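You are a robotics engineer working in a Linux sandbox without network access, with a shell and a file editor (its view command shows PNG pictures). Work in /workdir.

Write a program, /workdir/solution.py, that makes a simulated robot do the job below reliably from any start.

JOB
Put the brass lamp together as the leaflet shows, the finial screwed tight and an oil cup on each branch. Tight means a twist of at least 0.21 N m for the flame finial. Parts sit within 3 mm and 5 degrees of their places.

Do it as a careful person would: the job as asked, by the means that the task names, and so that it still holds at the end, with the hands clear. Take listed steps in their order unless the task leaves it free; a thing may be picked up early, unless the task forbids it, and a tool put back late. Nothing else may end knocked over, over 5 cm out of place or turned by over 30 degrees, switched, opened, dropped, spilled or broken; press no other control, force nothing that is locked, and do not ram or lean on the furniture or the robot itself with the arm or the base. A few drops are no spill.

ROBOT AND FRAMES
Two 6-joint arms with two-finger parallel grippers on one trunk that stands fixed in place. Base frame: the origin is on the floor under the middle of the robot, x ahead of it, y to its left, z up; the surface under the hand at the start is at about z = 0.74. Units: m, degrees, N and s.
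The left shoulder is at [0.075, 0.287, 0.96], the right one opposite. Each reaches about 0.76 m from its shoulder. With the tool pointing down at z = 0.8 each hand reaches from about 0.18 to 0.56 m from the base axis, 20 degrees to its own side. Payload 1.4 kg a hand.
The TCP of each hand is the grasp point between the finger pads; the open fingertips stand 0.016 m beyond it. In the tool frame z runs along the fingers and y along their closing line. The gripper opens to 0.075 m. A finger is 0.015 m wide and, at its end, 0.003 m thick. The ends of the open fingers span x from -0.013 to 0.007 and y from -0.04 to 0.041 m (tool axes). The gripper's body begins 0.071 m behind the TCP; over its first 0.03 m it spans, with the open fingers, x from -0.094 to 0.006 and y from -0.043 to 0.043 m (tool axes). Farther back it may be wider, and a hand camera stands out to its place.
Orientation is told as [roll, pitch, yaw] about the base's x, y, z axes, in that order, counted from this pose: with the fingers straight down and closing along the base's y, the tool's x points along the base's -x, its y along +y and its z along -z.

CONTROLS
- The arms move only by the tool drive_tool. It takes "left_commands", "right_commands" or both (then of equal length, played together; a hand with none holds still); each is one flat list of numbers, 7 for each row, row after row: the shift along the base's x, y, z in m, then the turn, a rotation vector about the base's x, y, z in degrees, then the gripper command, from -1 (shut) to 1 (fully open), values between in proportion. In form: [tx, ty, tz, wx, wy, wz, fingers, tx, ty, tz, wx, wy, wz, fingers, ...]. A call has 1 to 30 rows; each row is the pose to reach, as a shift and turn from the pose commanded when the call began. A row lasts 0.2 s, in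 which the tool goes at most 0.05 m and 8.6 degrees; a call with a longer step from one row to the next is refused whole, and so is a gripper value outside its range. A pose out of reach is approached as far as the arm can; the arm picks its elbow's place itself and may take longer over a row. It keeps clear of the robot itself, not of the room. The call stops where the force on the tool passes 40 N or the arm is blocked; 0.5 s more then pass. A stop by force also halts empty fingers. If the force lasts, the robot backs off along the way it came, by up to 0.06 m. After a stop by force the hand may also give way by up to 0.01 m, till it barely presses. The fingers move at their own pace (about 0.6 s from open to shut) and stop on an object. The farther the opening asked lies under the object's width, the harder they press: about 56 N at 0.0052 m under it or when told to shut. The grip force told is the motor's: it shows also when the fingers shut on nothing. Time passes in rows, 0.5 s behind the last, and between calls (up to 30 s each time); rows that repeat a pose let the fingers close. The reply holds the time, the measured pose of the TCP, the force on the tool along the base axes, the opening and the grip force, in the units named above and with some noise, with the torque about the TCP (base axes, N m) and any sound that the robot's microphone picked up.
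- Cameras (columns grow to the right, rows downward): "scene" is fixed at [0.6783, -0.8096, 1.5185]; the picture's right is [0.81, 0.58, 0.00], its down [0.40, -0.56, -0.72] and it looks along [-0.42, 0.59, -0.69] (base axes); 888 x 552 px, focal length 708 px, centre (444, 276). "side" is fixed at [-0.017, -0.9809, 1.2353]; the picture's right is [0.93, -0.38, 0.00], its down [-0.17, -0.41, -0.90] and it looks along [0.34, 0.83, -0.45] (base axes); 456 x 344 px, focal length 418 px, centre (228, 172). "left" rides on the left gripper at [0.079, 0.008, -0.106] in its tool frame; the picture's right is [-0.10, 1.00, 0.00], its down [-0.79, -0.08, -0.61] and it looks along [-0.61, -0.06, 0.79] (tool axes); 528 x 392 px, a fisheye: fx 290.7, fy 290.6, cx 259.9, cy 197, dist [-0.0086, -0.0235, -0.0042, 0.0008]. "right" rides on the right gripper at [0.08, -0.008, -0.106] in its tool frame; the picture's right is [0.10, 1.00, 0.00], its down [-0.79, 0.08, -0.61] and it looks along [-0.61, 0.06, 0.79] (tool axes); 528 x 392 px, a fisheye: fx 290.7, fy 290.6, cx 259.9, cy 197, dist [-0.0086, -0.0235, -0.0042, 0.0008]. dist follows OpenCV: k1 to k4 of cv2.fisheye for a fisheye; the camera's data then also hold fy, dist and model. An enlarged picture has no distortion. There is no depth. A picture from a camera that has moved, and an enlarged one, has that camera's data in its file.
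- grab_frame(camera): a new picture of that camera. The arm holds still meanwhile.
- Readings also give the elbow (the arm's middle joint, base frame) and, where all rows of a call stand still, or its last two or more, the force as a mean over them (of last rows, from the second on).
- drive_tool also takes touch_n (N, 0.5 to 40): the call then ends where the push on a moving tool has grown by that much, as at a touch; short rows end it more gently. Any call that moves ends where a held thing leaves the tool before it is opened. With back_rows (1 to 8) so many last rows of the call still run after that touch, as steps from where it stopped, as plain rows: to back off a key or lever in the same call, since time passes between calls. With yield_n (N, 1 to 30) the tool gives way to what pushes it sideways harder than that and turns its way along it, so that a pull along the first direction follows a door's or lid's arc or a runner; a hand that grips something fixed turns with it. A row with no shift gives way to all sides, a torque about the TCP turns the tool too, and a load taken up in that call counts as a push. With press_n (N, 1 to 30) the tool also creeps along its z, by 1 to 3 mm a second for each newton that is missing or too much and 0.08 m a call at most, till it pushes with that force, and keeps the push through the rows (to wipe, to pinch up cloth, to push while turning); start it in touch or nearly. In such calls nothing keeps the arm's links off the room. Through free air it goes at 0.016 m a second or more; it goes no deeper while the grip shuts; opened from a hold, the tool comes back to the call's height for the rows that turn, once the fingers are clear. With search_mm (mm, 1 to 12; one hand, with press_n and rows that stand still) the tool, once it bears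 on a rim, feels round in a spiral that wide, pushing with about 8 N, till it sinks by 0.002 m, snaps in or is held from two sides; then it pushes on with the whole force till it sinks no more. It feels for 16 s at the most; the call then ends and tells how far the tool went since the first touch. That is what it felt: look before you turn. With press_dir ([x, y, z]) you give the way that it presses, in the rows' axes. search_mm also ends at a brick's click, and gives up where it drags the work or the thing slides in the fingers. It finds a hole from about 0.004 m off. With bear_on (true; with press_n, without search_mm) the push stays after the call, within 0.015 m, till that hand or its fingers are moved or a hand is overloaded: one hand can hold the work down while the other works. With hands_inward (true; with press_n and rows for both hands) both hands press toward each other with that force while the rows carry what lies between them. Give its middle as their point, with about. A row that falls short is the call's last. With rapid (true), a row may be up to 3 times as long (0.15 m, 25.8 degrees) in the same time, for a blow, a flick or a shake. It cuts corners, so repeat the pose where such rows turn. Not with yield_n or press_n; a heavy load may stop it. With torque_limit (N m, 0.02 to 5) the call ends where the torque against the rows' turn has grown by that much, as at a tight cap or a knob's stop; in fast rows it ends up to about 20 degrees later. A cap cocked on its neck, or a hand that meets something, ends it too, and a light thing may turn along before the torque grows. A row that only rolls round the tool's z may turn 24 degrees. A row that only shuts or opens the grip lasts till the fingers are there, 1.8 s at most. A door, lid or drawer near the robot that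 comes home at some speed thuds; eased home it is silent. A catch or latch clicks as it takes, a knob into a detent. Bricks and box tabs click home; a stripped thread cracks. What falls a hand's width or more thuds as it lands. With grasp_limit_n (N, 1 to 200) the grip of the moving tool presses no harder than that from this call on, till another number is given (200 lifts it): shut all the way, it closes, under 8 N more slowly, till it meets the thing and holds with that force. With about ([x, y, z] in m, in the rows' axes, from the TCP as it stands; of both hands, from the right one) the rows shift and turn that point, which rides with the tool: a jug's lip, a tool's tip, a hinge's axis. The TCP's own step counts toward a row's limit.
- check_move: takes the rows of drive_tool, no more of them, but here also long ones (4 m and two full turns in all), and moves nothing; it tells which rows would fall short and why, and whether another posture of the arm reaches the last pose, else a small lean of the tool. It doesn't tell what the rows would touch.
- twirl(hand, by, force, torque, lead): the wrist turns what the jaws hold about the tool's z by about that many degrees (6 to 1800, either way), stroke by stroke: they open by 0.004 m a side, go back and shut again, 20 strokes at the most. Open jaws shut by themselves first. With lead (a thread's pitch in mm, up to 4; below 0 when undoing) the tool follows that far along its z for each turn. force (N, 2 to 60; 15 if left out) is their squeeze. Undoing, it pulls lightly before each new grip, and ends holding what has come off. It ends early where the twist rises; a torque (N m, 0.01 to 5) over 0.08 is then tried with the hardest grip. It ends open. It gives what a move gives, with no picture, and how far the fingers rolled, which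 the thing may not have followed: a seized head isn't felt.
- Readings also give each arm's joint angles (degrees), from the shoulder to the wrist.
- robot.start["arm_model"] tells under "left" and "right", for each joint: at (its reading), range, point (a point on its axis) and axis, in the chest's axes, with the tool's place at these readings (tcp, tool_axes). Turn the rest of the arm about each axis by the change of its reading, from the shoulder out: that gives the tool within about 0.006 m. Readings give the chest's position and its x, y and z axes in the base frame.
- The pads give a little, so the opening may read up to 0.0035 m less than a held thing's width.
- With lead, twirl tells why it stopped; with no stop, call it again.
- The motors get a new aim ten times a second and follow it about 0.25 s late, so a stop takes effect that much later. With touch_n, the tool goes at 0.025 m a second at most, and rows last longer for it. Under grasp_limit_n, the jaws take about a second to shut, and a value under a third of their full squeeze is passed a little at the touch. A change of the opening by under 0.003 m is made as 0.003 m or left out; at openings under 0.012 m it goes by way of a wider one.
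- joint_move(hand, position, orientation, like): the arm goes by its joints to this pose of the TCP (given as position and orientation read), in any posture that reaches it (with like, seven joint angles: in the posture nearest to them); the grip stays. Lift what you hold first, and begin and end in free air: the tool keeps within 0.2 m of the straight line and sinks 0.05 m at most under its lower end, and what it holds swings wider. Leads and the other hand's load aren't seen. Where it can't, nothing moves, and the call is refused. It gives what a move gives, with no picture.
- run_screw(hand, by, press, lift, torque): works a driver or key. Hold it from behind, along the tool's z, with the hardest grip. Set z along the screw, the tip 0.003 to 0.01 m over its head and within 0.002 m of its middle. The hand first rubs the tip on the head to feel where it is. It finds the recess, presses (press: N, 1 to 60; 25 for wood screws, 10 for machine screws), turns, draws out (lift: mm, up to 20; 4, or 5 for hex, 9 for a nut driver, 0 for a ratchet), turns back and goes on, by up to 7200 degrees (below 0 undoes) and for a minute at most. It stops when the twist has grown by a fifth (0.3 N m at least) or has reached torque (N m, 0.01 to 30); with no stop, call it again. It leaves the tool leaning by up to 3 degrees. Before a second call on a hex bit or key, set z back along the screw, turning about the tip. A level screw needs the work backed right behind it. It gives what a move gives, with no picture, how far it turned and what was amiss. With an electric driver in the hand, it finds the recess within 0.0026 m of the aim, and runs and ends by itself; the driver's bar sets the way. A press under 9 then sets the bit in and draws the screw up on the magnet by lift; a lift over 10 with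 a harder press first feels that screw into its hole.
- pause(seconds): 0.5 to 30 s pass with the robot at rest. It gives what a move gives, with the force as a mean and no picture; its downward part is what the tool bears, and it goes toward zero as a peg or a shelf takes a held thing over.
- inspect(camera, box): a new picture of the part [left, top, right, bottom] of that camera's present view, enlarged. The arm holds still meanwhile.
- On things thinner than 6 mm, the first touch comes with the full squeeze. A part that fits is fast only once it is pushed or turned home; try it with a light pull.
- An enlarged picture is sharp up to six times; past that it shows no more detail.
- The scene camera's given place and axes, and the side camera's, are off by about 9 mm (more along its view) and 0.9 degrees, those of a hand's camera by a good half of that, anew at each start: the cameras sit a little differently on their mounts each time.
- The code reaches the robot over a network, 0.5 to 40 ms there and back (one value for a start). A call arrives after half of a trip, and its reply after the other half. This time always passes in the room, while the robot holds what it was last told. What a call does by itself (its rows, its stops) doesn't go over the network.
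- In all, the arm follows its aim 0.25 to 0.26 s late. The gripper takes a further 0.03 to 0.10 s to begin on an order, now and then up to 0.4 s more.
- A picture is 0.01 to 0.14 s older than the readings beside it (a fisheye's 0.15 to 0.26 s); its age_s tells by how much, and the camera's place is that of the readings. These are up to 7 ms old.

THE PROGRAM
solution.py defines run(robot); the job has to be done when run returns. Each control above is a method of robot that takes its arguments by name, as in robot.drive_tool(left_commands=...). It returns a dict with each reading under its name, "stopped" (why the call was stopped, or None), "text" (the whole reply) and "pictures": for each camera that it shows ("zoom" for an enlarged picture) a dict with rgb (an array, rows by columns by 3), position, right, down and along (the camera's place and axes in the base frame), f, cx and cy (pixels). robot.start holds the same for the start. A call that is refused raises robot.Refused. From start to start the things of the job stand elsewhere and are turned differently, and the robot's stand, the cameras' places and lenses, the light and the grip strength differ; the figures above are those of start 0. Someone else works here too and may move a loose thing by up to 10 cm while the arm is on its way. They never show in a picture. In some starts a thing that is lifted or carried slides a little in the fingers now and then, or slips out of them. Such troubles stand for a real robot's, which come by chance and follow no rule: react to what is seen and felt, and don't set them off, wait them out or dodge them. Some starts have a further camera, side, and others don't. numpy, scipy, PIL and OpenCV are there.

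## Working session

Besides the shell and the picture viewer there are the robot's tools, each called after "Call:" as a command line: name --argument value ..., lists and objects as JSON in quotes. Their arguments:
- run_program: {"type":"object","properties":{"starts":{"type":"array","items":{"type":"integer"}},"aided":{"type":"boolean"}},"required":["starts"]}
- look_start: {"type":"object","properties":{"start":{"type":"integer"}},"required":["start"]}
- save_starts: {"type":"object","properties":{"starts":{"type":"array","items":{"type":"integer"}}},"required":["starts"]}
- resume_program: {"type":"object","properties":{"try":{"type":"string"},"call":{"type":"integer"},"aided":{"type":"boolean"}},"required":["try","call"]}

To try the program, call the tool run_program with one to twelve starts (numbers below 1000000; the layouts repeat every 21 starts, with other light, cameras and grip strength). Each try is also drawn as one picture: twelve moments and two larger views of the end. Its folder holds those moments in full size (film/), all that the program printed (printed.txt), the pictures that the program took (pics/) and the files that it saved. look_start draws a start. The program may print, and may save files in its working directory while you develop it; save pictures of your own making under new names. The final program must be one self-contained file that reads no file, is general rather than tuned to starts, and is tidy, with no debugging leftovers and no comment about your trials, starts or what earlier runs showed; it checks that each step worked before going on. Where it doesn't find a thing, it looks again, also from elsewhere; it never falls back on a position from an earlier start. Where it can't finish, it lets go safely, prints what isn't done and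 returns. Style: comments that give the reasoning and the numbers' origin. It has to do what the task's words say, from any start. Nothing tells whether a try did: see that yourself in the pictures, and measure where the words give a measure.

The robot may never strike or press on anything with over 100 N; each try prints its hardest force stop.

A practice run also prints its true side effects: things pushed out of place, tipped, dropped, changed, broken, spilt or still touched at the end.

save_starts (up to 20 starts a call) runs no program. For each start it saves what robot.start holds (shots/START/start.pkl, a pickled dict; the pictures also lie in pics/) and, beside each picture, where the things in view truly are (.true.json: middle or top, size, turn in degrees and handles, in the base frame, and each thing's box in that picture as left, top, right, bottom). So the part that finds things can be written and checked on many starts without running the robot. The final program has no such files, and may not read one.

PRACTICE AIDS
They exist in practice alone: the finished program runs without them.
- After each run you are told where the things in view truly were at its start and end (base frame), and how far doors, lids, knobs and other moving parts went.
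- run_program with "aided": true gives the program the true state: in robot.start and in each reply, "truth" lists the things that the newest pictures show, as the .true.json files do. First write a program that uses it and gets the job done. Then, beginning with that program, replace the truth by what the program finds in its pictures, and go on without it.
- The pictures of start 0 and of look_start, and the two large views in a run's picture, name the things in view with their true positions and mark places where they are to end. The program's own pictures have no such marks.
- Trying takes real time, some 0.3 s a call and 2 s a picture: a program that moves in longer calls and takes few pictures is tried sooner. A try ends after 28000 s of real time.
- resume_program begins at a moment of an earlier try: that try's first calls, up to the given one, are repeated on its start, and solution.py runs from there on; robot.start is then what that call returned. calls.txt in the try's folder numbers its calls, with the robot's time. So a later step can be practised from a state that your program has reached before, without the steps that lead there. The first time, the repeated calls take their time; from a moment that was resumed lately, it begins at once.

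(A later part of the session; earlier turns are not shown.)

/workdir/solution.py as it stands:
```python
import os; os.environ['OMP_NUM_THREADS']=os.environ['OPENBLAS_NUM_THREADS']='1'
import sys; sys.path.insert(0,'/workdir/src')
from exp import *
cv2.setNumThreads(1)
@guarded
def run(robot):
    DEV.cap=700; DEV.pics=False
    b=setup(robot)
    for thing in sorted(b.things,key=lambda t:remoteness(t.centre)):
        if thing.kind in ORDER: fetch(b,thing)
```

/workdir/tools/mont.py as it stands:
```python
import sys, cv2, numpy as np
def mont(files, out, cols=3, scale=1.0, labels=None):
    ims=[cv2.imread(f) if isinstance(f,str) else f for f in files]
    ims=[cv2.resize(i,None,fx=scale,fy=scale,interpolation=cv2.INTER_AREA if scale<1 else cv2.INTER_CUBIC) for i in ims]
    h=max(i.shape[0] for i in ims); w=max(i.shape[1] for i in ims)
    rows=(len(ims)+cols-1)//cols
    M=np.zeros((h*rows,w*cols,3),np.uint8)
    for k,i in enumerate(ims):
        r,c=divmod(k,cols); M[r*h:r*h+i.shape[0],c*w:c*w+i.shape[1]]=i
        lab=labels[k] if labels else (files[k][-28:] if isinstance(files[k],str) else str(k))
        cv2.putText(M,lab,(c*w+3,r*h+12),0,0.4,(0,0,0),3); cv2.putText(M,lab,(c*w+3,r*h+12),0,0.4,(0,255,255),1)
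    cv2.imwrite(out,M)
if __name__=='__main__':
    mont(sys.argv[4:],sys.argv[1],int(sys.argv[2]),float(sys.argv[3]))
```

Call:
run_program --starts '[18,186,4,15,1,17]'

```text
start 18: the program ran to its end; ended at 326 s after 304 calls; force stops 0; side effects: none; picture: runs/058_start18/film.png
truly, at the start (base frame, m): lamp foot middle [0.497, 0.046, 0.849], turned -88.0 degrees; drip dish middle [0.652, 0.236, 0.75], turned -28.0 degrees; stout lamp stem middle [0.641, 0.063, 0.76], turned -92.0 degrees; branch ring middle [0.473, 0.384, 0.749], turned 93.0 degrees; slim lamp stem middle [0.416, 0.224, 0.765], turned -68.0 degrees; star oil bowl middle [0.661, 0.449, 0.753], turned 120.0 degrees; lamp bead middle [0.495, 0.191, 0.747], turned 81.0 degrees; lamp branch middle [0.577, -0.101, 0.753], turned 8.0 degrees; small oil cup middle [0.441, -0.192, 0.754], turned 97.0 degrees; lamp branch middle [0.595, -0.316, 0.748], turned 57.0 degrees; small oil cup middle [0.419, -0.315, 0.754], turned 35.0 degrees; lamp branch middle [0.743, -0.144, 0.753], turned -31.0 degrees; small oil cup middle [0.362, -0.185, 0.754], turned -99.0 degrees; lamp branch middle [0.729, -0.046, 0.748], turned 98.0 degrees; small oil cup middle [0.409, -0.084, 0.754], turned 42.0 degrees; flame finial middle [0.37, 0.023, 0.749], turned 46.0 degrees
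truly, at the end (base frame, m): lamp foot middle [0.497, 0.046, 0.849], turned -88.0 degrees; drip dish middle [0.652, 0.236, 0.75], turned -28.0 degrees; stout lamp stem middle [0.641, 0.063, 0.76], turned -92.0 degrees; branch ring middle [0.473, 0.384, 0.749], turned 93.0 degrees; slim lamp stem middle [0.416, 0.224, 0.765], turned -68.0 degrees; star oil bowl middle [0.661, 0.449, 0.753], turned 120.0 degrees; lamp bead middle [0.495, 0.191, 0.747], turned 81.0 degrees; lamp branch middle [0.577, -0.101, 0.753], turned 8.0 degrees; small oil cup middle [0.441, -0.192, 0.754], turned 97.0 degrees; lamp branch middle [0.595, -0.316, 0.748], turned 57.0 degrees; small oil cup middle [0.419, -0.315, 0.754], turned 35.0 degrees; lamp branch middle [0.384, 0.155, 0.748], turned 5.0 degrees; small oil cup middle [0.362, -0.185, 0.754], turned -99.0 degrees; lamp branch middle [0.647, -0.144, 0.748], turned 94.0 degrees; small oil cup middle [0.409, -0.084, 0.754], turned 42.0 degrees; flame finial middle [0.37, 0.023, 0.749], turned 46.0 degrees

start 186: the program ran to its end; ended at 276 s after 270 calls; force stops 0; side effects: none; picture: runs/058_start186/film.png
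truly, at the start (base frame, m): lamp foot middle [0.497, 0.046, 0.849], turned -88.0 degrees; drip dish middle [0.652, 0.236, 0.75], turned -28.0 degrees; stout lamp stem middle [0.641, 0.063, 0.76], turned -92.0 degrees; branch ring middle [0.473, 0.384, 0.749], turned 93.0 degrees; slim lamp stem middle [0.416, 0.224, 0.765], turned -68.0 degrees; star oil bowl middle [0.661, 0.449, 0.753], turned 120.0 degrees; lamp bead middle [0.495, 0.191, 0.747], turned 81.0 degrees; lamp branch middle [0.577, -0.101, 0.753], turned 8.0 degrees; small oil cup middle [0.441, -0.192, 0.754], turned 97.0 degrees; lamp branch middle [0.595, -0.316, 0.748], turned 57.0 degrees; small oil cup middle [0.419, -0.315, 0.754], turned 35.0 degrees; lamp branch middle [0.743, -0.144, 0.753], turned -31.0 degrees; small oil cup middle [0.362, -0.185, 0.754], turned -99.0 degrees; lamp branch middle [0.729, -0.046, 0.748], turned 98.0 degrees; small oil cup middle [0.409, -0.084, 0.754], turned 42.0 degrees; flame finial middle [0.37, 0.023, 0.749], turned 46.0 degrees
truly, at the end (base frame, m): lamp foot middle [0.497, 0.046, 0.849], turned -88.0 degrees; drip dish middle [0.652, 0.236, 0.75], turned -28.0 degrees; stout lamp stem middle [0.641, 0.063, 0.76], turned -92.0 degrees; branch ring middle [0.473, 0.384, 0.749], turned 93.0 degrees; slim lamp stem middle [0.416, 0.224, 0.765], turned -68.0 degrees; star oil bowl middle [0.661, 0.449, 0.753], turned 120.0 degrees; lamp bead middle [0.495, 0.191, 0.747], turned 81.0 degrees; lamp branch middle [0.577, -0.101, 0.753], turned 8.0 degrees; small oil cup middle [0.441, -0.192, 0.754], turned 97.0 degrees; lamp branch middle [0.595, -0.316, 0.748], turned 57.0 degrees; small oil cup middle [0.419, -0.315, 0.754], turned 35.0 degrees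; lamp branch middle [0.505, -0.418, 0.748], turned -3.0 degrees; small oil cup middle [0.362, -0.185, 0.754], turned -99.0 degrees; lamp branch middle [0.642, -0.105, 0.748], turned 97.0 degrees; small oil cup middle [0.409, -0.084, 0.754], turned 42.0 degrees; flame finial middle [0.37, 0.023, 0.749], turned 46.0 degrees

start 4: the program ran to its end; ended at 159 s after 150 calls; force stops 0; side effects: none; picture: runs/058_start4/film.png
truly, at the start (base frame, m): lamp foot middle [0.485, 0.042, 0.849], turned -89.0 degrees; drip dish middle [0.575, 0.21, 0.75], turned -90.0 degrees; stout lamp stem middle [0.47, 0.204, 0.76], turned -175.0 degrees; branch ring middle [0.66, 0.374, 0.749], turned 115.0 degrees; slim lamp stem middle [0.411, 0.316, 0.765], turned -130.0 degrees; star oil bowl middle [0.492, 0.448, 0.753], turned 81.0 degrees; lamp bead middle [0.414, 0.267, 0.747], turned 5.0 degrees; lamp branch middle [0.417, -0.278, 0.748], turned 111.0 degrees; small oil cup middle [0.404, 0.164, 0.754], turned 85.0 degrees; lamp branch middle [0.63, -0.128, 0.767], turned -126.0 degrees; small oil cup middle [0.45, -0.137, 0.754], turned -101.0 degrees; lamp branch middle [0.39, -0.108, 0.748], turned -125.0 degrees; small oil cup middle [0.542, -0.36, 0.754], turned 14.0 degrees; lamp branch middle [0.724, -0.007, 0.748], turned -59.0 degrees; small oil cup middle [0.455, -0.425, 0.754], turned -8.0 degrees; flame finial middle [0.692, 0.201, 0.749], turned 95.0 degrees
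truly, at the end (base frame, m): lamp foot middle [0.485, 0.042, 0.849], turned -89.0 degrees; drip dish middle [0.575, 0.21, 0.75], turned -90.0 degrees; stout lamp stem middle [0.47, 0.204, 0.76], turned -175.0 degrees; branch ring middle [0.66, 0.374, 0.749], turned 115.0 degrees; slim lamp stem middle [0.411, 0.316, 0.765], turned -130.0 degrees; star oil bowl middle [0.492, 0.448, 0.753], turned 81.0 degrees; lamp bead middle [0.414, 0.267, 0.747], turned 5.0 degrees; lamp branch middle [0.417, -0.278, 0.748], turned 111.0 degrees; small oil cup middle [0.404, 0.164, 0.754], turned 85.0 degrees; lamp branch middle [0.63, -0.128, 0.767], turned -126.0 degrees; small oil cup middle [0.45, -0.137, 0.754], turned -101.0 degrees; lamp branch middle [0.39, -0.108, 0.748], turned -125.0 degrees; small oil cup middle [0.542, -0.36, 0.754], turned 14.0 degrees; lamp branch middle [0.366, -0.2, 0.748], turned -63.0 degrees; small oil cup middle [0.455, -0.425, 0.754], turned -8.0 degrees; flame finial middle [0.692, 0.201, 0.749], turned 95.0 degrees

start 15: the program ran to its end; ended at 130 s after 129 calls; force stops 0; side effects: none; picture: runs/058_start15/film.png
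truly, at the start (base frame, m): lamp foot middle [0.45, 0.09, 0.849], turned -90.0 degrees; drip dish middle [0.572, 0.279, 0.75], turned 167.0 degrees; stout lamp stem middle [0.359, 0.297, 0.76], turned 180.0 degrees; branch ring middle [0.434, 0.27, 0.749], turned -147.0 degrees; slim lamp stem middle [0.461, 0.362, 0.765], turned 51.0 degrees; star oil bowl middle [0.593, 0.427, 0.753], turned 130.0 degrees; lamp bead middle [0.53, 0.574, 0.747], turned -76.0 degrees; lamp branch middle [0.631, -0.162, 0.748], turned 67.0 degrees; small oil cup middle [0.341, -0.053, 0.754], turned -101.0 degrees; lamp branch middle [0.435, -0.085, 0.748], turned 75.0 degrees; small oil cup middle [0.574, 0.031, 0.754], turned 169.0 degrees; lamp branch middle [0.593, 0.105, 0.748], turned -176.0 degrees; small oil cup middle [0.383, -0.166, 0.754], turned -124.0 degrees; lamp branch middle [0.689, 0.022, 0.748], turned -122.0 degrees; small oil cup middle [0.458, -0.282, 0.754], turned 75.0 degrees; flame finial middle [0.328, 0.186, 0.749], turned 162.0 degrees
truly, at the end (base frame, m): lamp foot middle [0.45, 0.09, 0.849], turned -90.0 degrees; drip dish middle [0.572, 0.279, 0.75], turned 167.0 degrees; stout lamp stem middle [0.359, 0.297, 0.76], turned 180.0 degrees; branch ring middle [0.434, 0.27, 0.749], turned -147.0 degrees; slim lamp stem middle [0.461, 0.362, 0.765], turned 51.0 degrees; star oil bowl middle [0.593, 0.427, 0.753], turned 130.0 degrees; lamp bead middle [0.53, 0.574, 0.747], turned -76.0 degrees; lamp branch middle [0.631, -0.162, 0.748], turned 67.0 degrees; small oil cup middle [0.341, -0.053, 0.754], turned -101.0 degrees; lamp branch middle [0.435, -0.085, 0.748], turned 75.0 degrees; small oil cup middle [0.574, 0.031, 0.754], turned 169.0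 degrees; lamp branch middle [0.593, 0.105, 0.748], turned -176.0 degrees; small oil cup middle [0.383, -0.166, 0.754], turned -124.0 degrees; lamp branch middle [0.522, -0.389, 0.748], turned -93.0 degrees; small oil cup middle [0.458, -0.282, 0.754], turned 75.0 degrees; flame finial middle [0.328, 0.186, 0.749], turned 162.0 degrees

start 1: the program ran to its end; ended at 133 s after 128 calls; force stops 0; side effects: none; picture: runs/058_start1/film.png
truly, at the start (base frame, m): lamp foot middle [0.501, 0.038, 0.849], turned 75.0 degrees; drip dish middle [0.513, 0.278, 0.75], turned -7.0 degrees; stout lamp stem middle [0.365, 0.032, 0.76], turned 136.0 degrees; branch ring middle [0.361, 0.117, 0.749], turned 176.0 degrees; slim lamp stem middle [0.383, 0.296, 0.765], turned 48.0 degrees; star oil bowl middle [0.59, 0.423, 0.753], turned 38.0 degrees; lamp bead middle [0.444, 0.377, 0.747], turned -165.0 degrees; lamp branch middle [0.393, 0.206, 0.748], turned -4.0 degrees; small oil cup middle [0.708, 0.046, 0.754], turned 167.0 degrees; lamp branch middle [0.419, -0.264, 0.748], turned -1.0 degrees; small oil cup middle [0.648, -0.328, 0.754], turned -159.0 degrees; lamp branch middle [0.513, -0.171, 0.767], turned 10.0 degrees; small oil cup middle [0.382, -0.393, 0.754], turned 1.0 degrees; lamp branch middle [0.432, -0.183, 0.748], turned -159.0 degrees; small oil cup middle [0.376, -0.113, 0.754], turned -179.0 degrees; flame finial middle [0.7, -0.185, 0.749], turned -1.0 degrees
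truly, at the end (base frame, m): lamp foot middle [0.501, 0.038, 0.849], turned 75.0 degrees; drip dish middle [0.513, 0.278, 0.75], turned -7.0 degrees; stout lamp stem middle [0.365, 0.032, 0.76], turned 136.0 degrees; branch ring middle [0.361, 0.117, 0.749], turned 176.0 degrees; slim lamp stem middle [0.383, 0.296, 0.765], turned 48.0 degrees; star oil bowl middle [0.59, 0.423, 0.753], turned 38.0 degrees; lamp bead middle [0.444, 0.377, 0.747], turned -165.0 degrees; lamp branch middle [0.393, 0.206, 0.748], turned -4.0 degrees; small oil cup middle [0.459, -0.109, 0.754], turned 131.0 degrees; lamp branch middle [0.419, -0.264, 0.748], turned -1.0 degrees; small oil cup middle [0.648, -0.328, 0.754], turned -159.0 degrees; lamp branch middle [0.513, -0.171, 0.767], turned 10.0 degrees; small oil cup middle [0.382, -0.393, 0.754], turned 1.0 degrees; lamp branch middle [0.432, -0.183, 0.748], turned -159.0 degrees; small oil cup middle [0.376, -0.113, 0.754], turned -179.0 degrees; flame finial middle [0.642, -0.192, 0.749], turned -31.0 degrees

start 17: the program ran to its end; ended at 207 s after 209 calls; force stops 0; side effects: none; picture: runs/058_start17/film.png
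truly, at the start (base frame, m): lamp foot middle [0.526, 0.009, 0.849], turned -93.0 degrees; drip dish middle [0.555, 0.166, 0.75], turned -4.0 degrees; stout lamp stem middle [0.416, 0.269, 0.76], turned -99.0 degrees; branch ring middle [0.378, 0.022, 0.749], turned 14.0 degrees; slim lamp stem middle [0.511, 0.34, 0.765], turned -178.0 degrees; star oil bowl middle [0.353, 0.428, 0.753], turned 164.0 degrees; lamp bead middle [0.355, 0.262, 0.747], turned 98.0 degrees; lamp branch middle [0.403, -0.141, 0.748], turned 87.0 degrees; small oil cup middle [0.662, -0.139, 0.754], turned -78.0 degrees; lamp branch middle [0.48, -0.151, 0.753], turned -85.0 degrees; small oil cup middle [0.43, -0.409, 0.754], turned 83.0 degrees; lamp branch middle [0.688, -0.004, 0.748], turned 72.0 degrees; small oil cup middle [0.566, -0.362, 0.754], turned -103.0 degrees; lamp branch middle [0.464, -0.284, 0.748], turned -1.0 degrees; small oil cup middle [0.37, -0.269, 0.754], turned -91.0 degrees; flame finial middle [0.448, 0.156, 0.749], turned 36.0 degrees
truly, at the end (base frame, m): lamp foot middle [0.526, 0.009, 0.849], turned -93.0 degrees; drip dish middle [0.555, 0.166, 0.75], turned -4.0 degrees; stout lamp stem middle [0.416, 0.269, 0.76], turned -99.0 degrees; branch ring middle [0.378, 0.022, 0.749], turned 14.0 degrees; slim lamp stem middle [0.511, 0.34, 0.765], turned -178.0 degrees; star oil bowl middle [0.353, 0.428, 0.753], turned 164.0 degrees; lamp bead middle [0.355, 0.262, 0.747], turned 98.0 degrees; lamp branch middle [0.403, -0.141, 0.748], turned 87.0 degrees; small oil cup middle [0.662, -0.139, 0.754], turned -78.0 degrees; lamp branch middle [0.48, -0.151, 0.753], turned -85.0 degrees; small oil cup middle [0.43, -0.409, 0.754], turned 83.0 degrees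; lamp branch middle [0.531, 0.482, 0.748], turned 86.0 degrees; small oil cup middle [0.566, -0.362, 0.754], turned -103.0 degrees; lamp branch middle [0.464, -0.284, 0.748], turned -1.0 degrees; small oil cup middle [0.37, -0.269, 0.754], turned -91.0 degrees; flame finial middle [0.448, 0.156, 0.749], turned 36.0 degrees
```

```bash
cd /workdir; cp v/solution_keep.py solution.py; for s in 18 186 4 15 1 17; do echo "== $s"; grep -h "RAKE\|raking\|TROUBLE\|CRASH\|put down\|EASE\|blocked\|END" runs/058_start$s/log.txt | sed 's/RAKE //;s/\[[^]]*\] \[[^]]*\] \(\[.*from\)/\1/' | sed 's/raking \[\( *[^ ]* *[^ ]* *[^ ]*\).*/land \1/' | cut -c1-100 | tr -s ' ' | tr '\n' '|' | fold -w 250; echo; done; cat v/d2.txt
```

```text
== 18
 63 EASE 2.89 2.89 0| 63 branch right [-19.8 -19.8 0. ] from [ 74.3 -14.5 75.3] 700.49| 76 TROUBLE the right arm is held up | 100 EASE 4.18 4.18 0| 100 branch right [-42.4 -42.4 0. ] from [ 75.6 -13.2 74.9] 716.36| 108 land 4.7 0.6 9.3| 127 EASE 2.32
 2.32 0| 127 branch right [-52. -30. 0.] from [ 72.2 -16.7 74.9] 675.14| 135 land 1.7 -0. 0.9| 172 put down branch [34.9 14. 74.7] 3.43 [ 0.1 -1. 0. ]| 189 EASE 4.05 4.05 0| 189 branch right [-22. -38.1 0. ] from [72.9 -4.8 74.9] 714.69| 198 land 4.2
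 1.3 5.1| 229 EASE 3.16 3.16 0| 229 branch right [-31.1 -31.1 0. ] from [71.3 -7.7 74.8] 690.25| 241 land 1.8 1. 2.7| 273 EASE 2.27 2.27 0| 273 branch right [-52.7 -52.7 0. ] from [ 69.1 -10. 74.8] 661.71| 285 land 3.1 -0.9 1.9| 304 END 66.63 388.4 2
52|
== 186
 60 EASE 2.19 2.19 0| 60 branch right [-42.4 -42.4 0. ] from [ 74.2 -14.6 75.2] 698.82| 68 blocked [ 1.7 -0.5 6.7 1.1 -5.4 -1.6] [0.7 0.6 0.4]| 70 land 0.2 0.8 -0.3| 88 EASE 2.82 2.82 0| 88 branch right [-61.3 -16.4 0. ] from [ 72.1 -18.2 74.8] 671.6
| 96 land 1.9 -0.4 0.2| 118 EASE 2.25 2.25 0| 118 branch right [-30.2 -52.3 0. ] from [ 67.2 -19.3 74.8] 620.82| 126 land 0.7 0. -0.4| 165 put down branch [ 46.9 -41. 74.7] -3.43 [0.1 1. 0. ]| 182 EASE 4.06 4.06 0| 182 branch right [-30. -52. 0.] fro
m [72.9 -5. 74.8] 713.77| 192 land 4.2 0.5 4.7| 212 EASE 2.73 2.73 0| 212 branch right [-38.1 -22. 0. ] from [70.7 -9.5 74.8] 678.82| 221 land 2.6 1. 0.2| 242 EASE 2.02 2.02 0| 242 branch right [-48.9 0. 0. ] from [ 68.2 -11. 74.9] 650.55| 250 land 1
.8 -0.1 -0.1| 270 END 57.32 338.11 274|
== 4
 62 EASE 2.37 2.37 0| 62 branch left [-58.9 34. 0. ] from [72.6 -0.5 74.9] 727.86| 71 land 0.8 -0.8 1.1| 89 EASE 1.98 1.98 0| 89 branch left [-46. 46. 0.] from [67.9 2.5 74.9] 677.77| 97 land 2.2 0.4 0.1| 134 put down branch [ 35.8 -16.3 74.7] -63.43
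 [0.1 1. 0. ]| 150 END 35.6 223.56 260|
== 15
 63 EASE 2.29 2.29 0| 63 branch right [-42.4 -42.4 0. ] from [68.6 2. 74.9] 685.33| 73 land 3. 0.3 0.3| 112 put down branch [ 52.5 -35.9 74.7] -93.43 [0.1 1. 0. ]| 129 END 29.74 190.7 247|
== 1
 62 EASE 1.37 1.37 0| 62 finial right [-64.3 -17.2 0. ] from [ 69.9 -18.4 74.9] 649.79| 70 land 2.2 0.7 -0.| 113 put down cup [ 45.3 -10.4 74. ] -30.0 [0. 0. 1.]| 128 END 33.81 202.24 241|
== 17
 83 EASE 2.32 2.32 0| 83 branch right [-30. 52. 0.] from [68.8 -0.3 74.9] 694.51| 91 land 1. -0.7 -0.8| 124 EASE 1.86 1.86 0| 124 branch left [-30.1 52.2 0. ] from [66.3 4. 74.9] 656.29| 134 land 0.4 0.3 -1.7| 191 put down branch [52. 44.9 74.7] 86.5
7 [0.1 1. 0. ]| 209 END 43.68 272.74 289|
FAIL 0 9 far cup 674 inf 9s T T T T T T T T
FAIL 1 19 far branch 700 inf 21s put-cu T T T T T T T
ok   2 10 far slim 679 0.9 0s 
FAIL 3 2 far slim 717 inf 177s put-fi T T T T T T T
FAIL 4 10 block bead 530 inf 36s put-br put-fi put-fi put-fi put-fi put-fi put-fi put-fi
ok   5 15 far branch 720 1.8 4s 720>672 672>645 put-br
ok   6 12 far slim 687 1.5 0s 
ok   7 8 far branch 711 2.2 7s 711>654 654>607
ok   8 19 far branch 686 2.1 3s 686>657
ok   9 18 far branch 684 2.0 3s 684>627
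FAIL 10 0 far bead 705 inf 120s T T T T T T T T
ok   11 0 far cup 678 0.7 2s 
ok   12 8 block branch 475 2.0 0s 
ok   13 3 far finial 708 0.7 2s 708>646
ok   14 0 far cup 686 0.2 2s put-cu
ok   15 20 far bead 715 1.4 3s 715>659 659>610
ok   16 2 far branch 673 2.9 0s 
ok   17 7 far cup 699 2.7 2s 
ok   18 2 far cup 687 1.6 0s 
ok   19 11 block finial 528 0.6 14s 528>520 put-fi
ok   20 16 far branch 712 3.2 8s 712>712 712>712 712>678 678>654
ok   21 3 far cup 704 2.8 0s 
FAIL 22 17 block branch 595 inf 8s put-cu put-br T T T T T T
```

```bash
cd /workdir; awk '$1>=63 && $1<=80' runs/058_start18/log.txt | grep -v stroke | cut -c1-200; awk '$1>=60 && $1<=72' runs/058_start186/log.txt | grep -v "stroke\|fetch" | cut -c1-200 | tail -9; cat v/d2.txt | tail -14; cd v; python3 ../tools/mont.py a.png 3 0.45 fail_1_0.png fail_1_1.png fail_1_3.png fail_1_4.png fail_1_10.png fail_1_22.png
```

```text
  63 fixture block 3.7 [ 54.9 -21.2  74. ] -3.73
  63 fixture leaflet 2.79 [78.1 15.2 74. ] 1.88
  63 fetch cup 0.22
  63 fetch cup 0.24
  63 fetch slim 0.26
  63 fetch cup 0.22
  63 fetch cup 0.26
  63 fetch finial 0.71
  63 fetch ring 0.89
  63 fetch bead 1.3
  63 fetch branch 2.08
  63 fetch branch 1.22
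  63 fetch dish 0.55
  63 fetch bowl 0.39
  63 fetch stout 0.48
  63 fetch branch inf
  63 CKPT
  63 RELAY branch inf 0.0 inf None
  63 EASE 2.89 2.89 0
  63 RAKE branch right [ 76.7 -14.4  75.2] [-0.  -0.9 -0.5] [-19.8 -19.8   0. ] from [ 74.3 -14.5  75.3] 700.49
  69    fit#34 right branch q 0.97 sur 3 share 1.00 [-0.7 -4.9 -3.5] 
  71       settle [ 0.3 -0.4 -5.3 -4.4  4.5 -1.1] [ 0.1 -0.2  3.5  5.6  0.4  0.1]
  72       settle [ 1.5  0.2  2.9  2.5 -8.5 -1.8] [-0.6 -0.2  2.4  2.  -0.5  0.4]
  74 astray right [ 12.4   4.   31.5  18.9 -71.4   7.6] [-0.6 -0.2  2.4] [ 12.1  90.5  30.8  -2.9  74.6 -96.3]
  75 astray right [ 12.4   4.   31.6  17.3 -72.2   7.6] [-0.2  0.3  3.2] [ 12.2  90.5  30.8  -2.9  74.7 -96.3]
  76 TROUBLE the right arm is held up 
  60 CKPT
  60 RELAY branch inf 0.0 inf None
  60 EASE 2.19 2.19 0
  60 RAKE branch right [ 75.2 -12.9  75.2] [-0.3 -0.8 -0.5] [-42.4 -42.4   0. ] from [ 74.2 -14.6  75.2] 698.82
  64    fit#29 right branch q 0.93 sur 2 share 1.00 [ 2.3 -2.5 -0.2] 
  66       settle [-2.5 -1.9 -3.  -1.2  1.9 -1.3] [ 1.1  1.1  2.7  3.1 -0.8  4.4]
  68       blocked [ 1.7 -0.5  6.7  1.1 -5.4 -1.6] [0.7 0.6 0.4]
  70    raking [ 0.2  0.8 -0.3 -2.9 -0.3  3.4] [0.1 0.8 0.6]
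  72    raked [-39.4 -39.2   1.   -0.2 -15.2  10.2] [ 5.3  0.9 -1.3]
ok   9 18 far branch 684 2.0 3s 684>627
FAIL 10 0 far bead 705 inf 120s T T T T T T T T
ok   11 0 far cup 678 0.7 2s 
ok   12 8 block branch 475 2.0 0s 
ok   13 3 far finial 708 0.7 2s 708>646
ok   14 0 far cup 686 0.2 2s put-cu
ok   15 20 far bead 715 1.4 3s 715>659 659>610
ok   16 2 far branch 673 2.9 0s 
ok   17 7 far cup 699 2.7 2s 
ok   18 2 far cup 687 1.6 0s 
ok   19 11 block finial 528 0.6 14s 528>520 put-fi
ok   20 16 far branch 712 3.2 8s 712>712 712>712 712>678 678>654
ok   21 3 far cup 704 2.8 0s 
FAIL 22 17 block branch 595 inf 8s put-cu put-br T T T T T T
```

View /workdir/v/a.png

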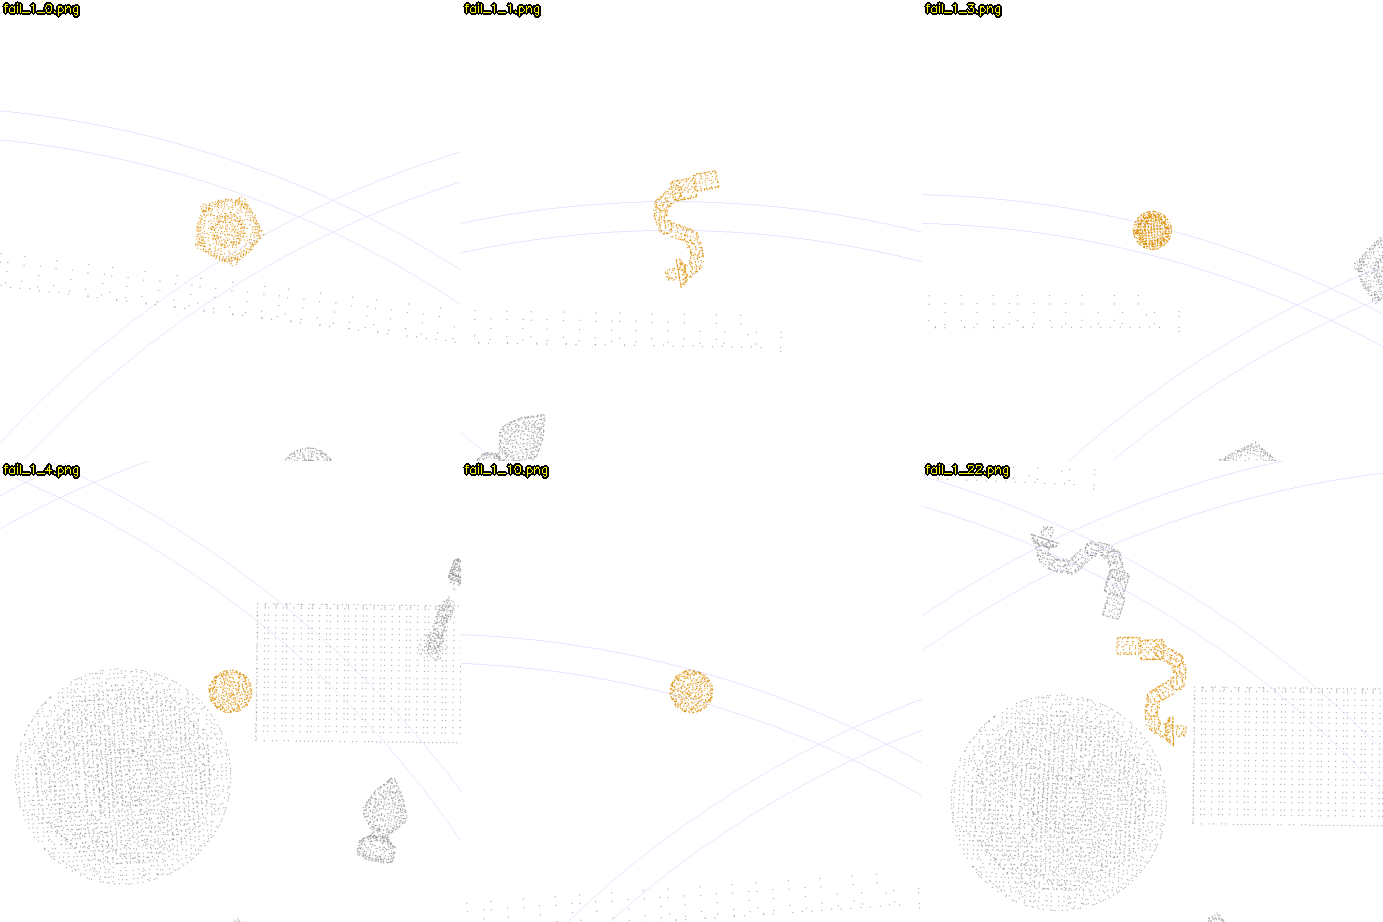

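```bash
cd /workdir; pkill -f rk6.py; ls; wc -l src/*.py
```

```text
pics
runs
shots
solution.py
src
start0
tools
v
   295 src/arm.py
    46 src/arm0.py
    95 src/belief.py
   242 src/bench.py
    45 src/dev.py
    38 src/dims.py
   192 src/edges.py
    66 src/exp.py
   419 src/finding.py
   251 src/fit.py
    90 src/grips.py
   312 src/job.py
   155 src/kin.py
    17 src/main.py
    80 src/models.py
   559 src/moves.py
   121 src/plan.py
   192 src/shapes.py
   143 src/space.py
   224 src/turns.py
    51 src/view.py
  3633 total
```

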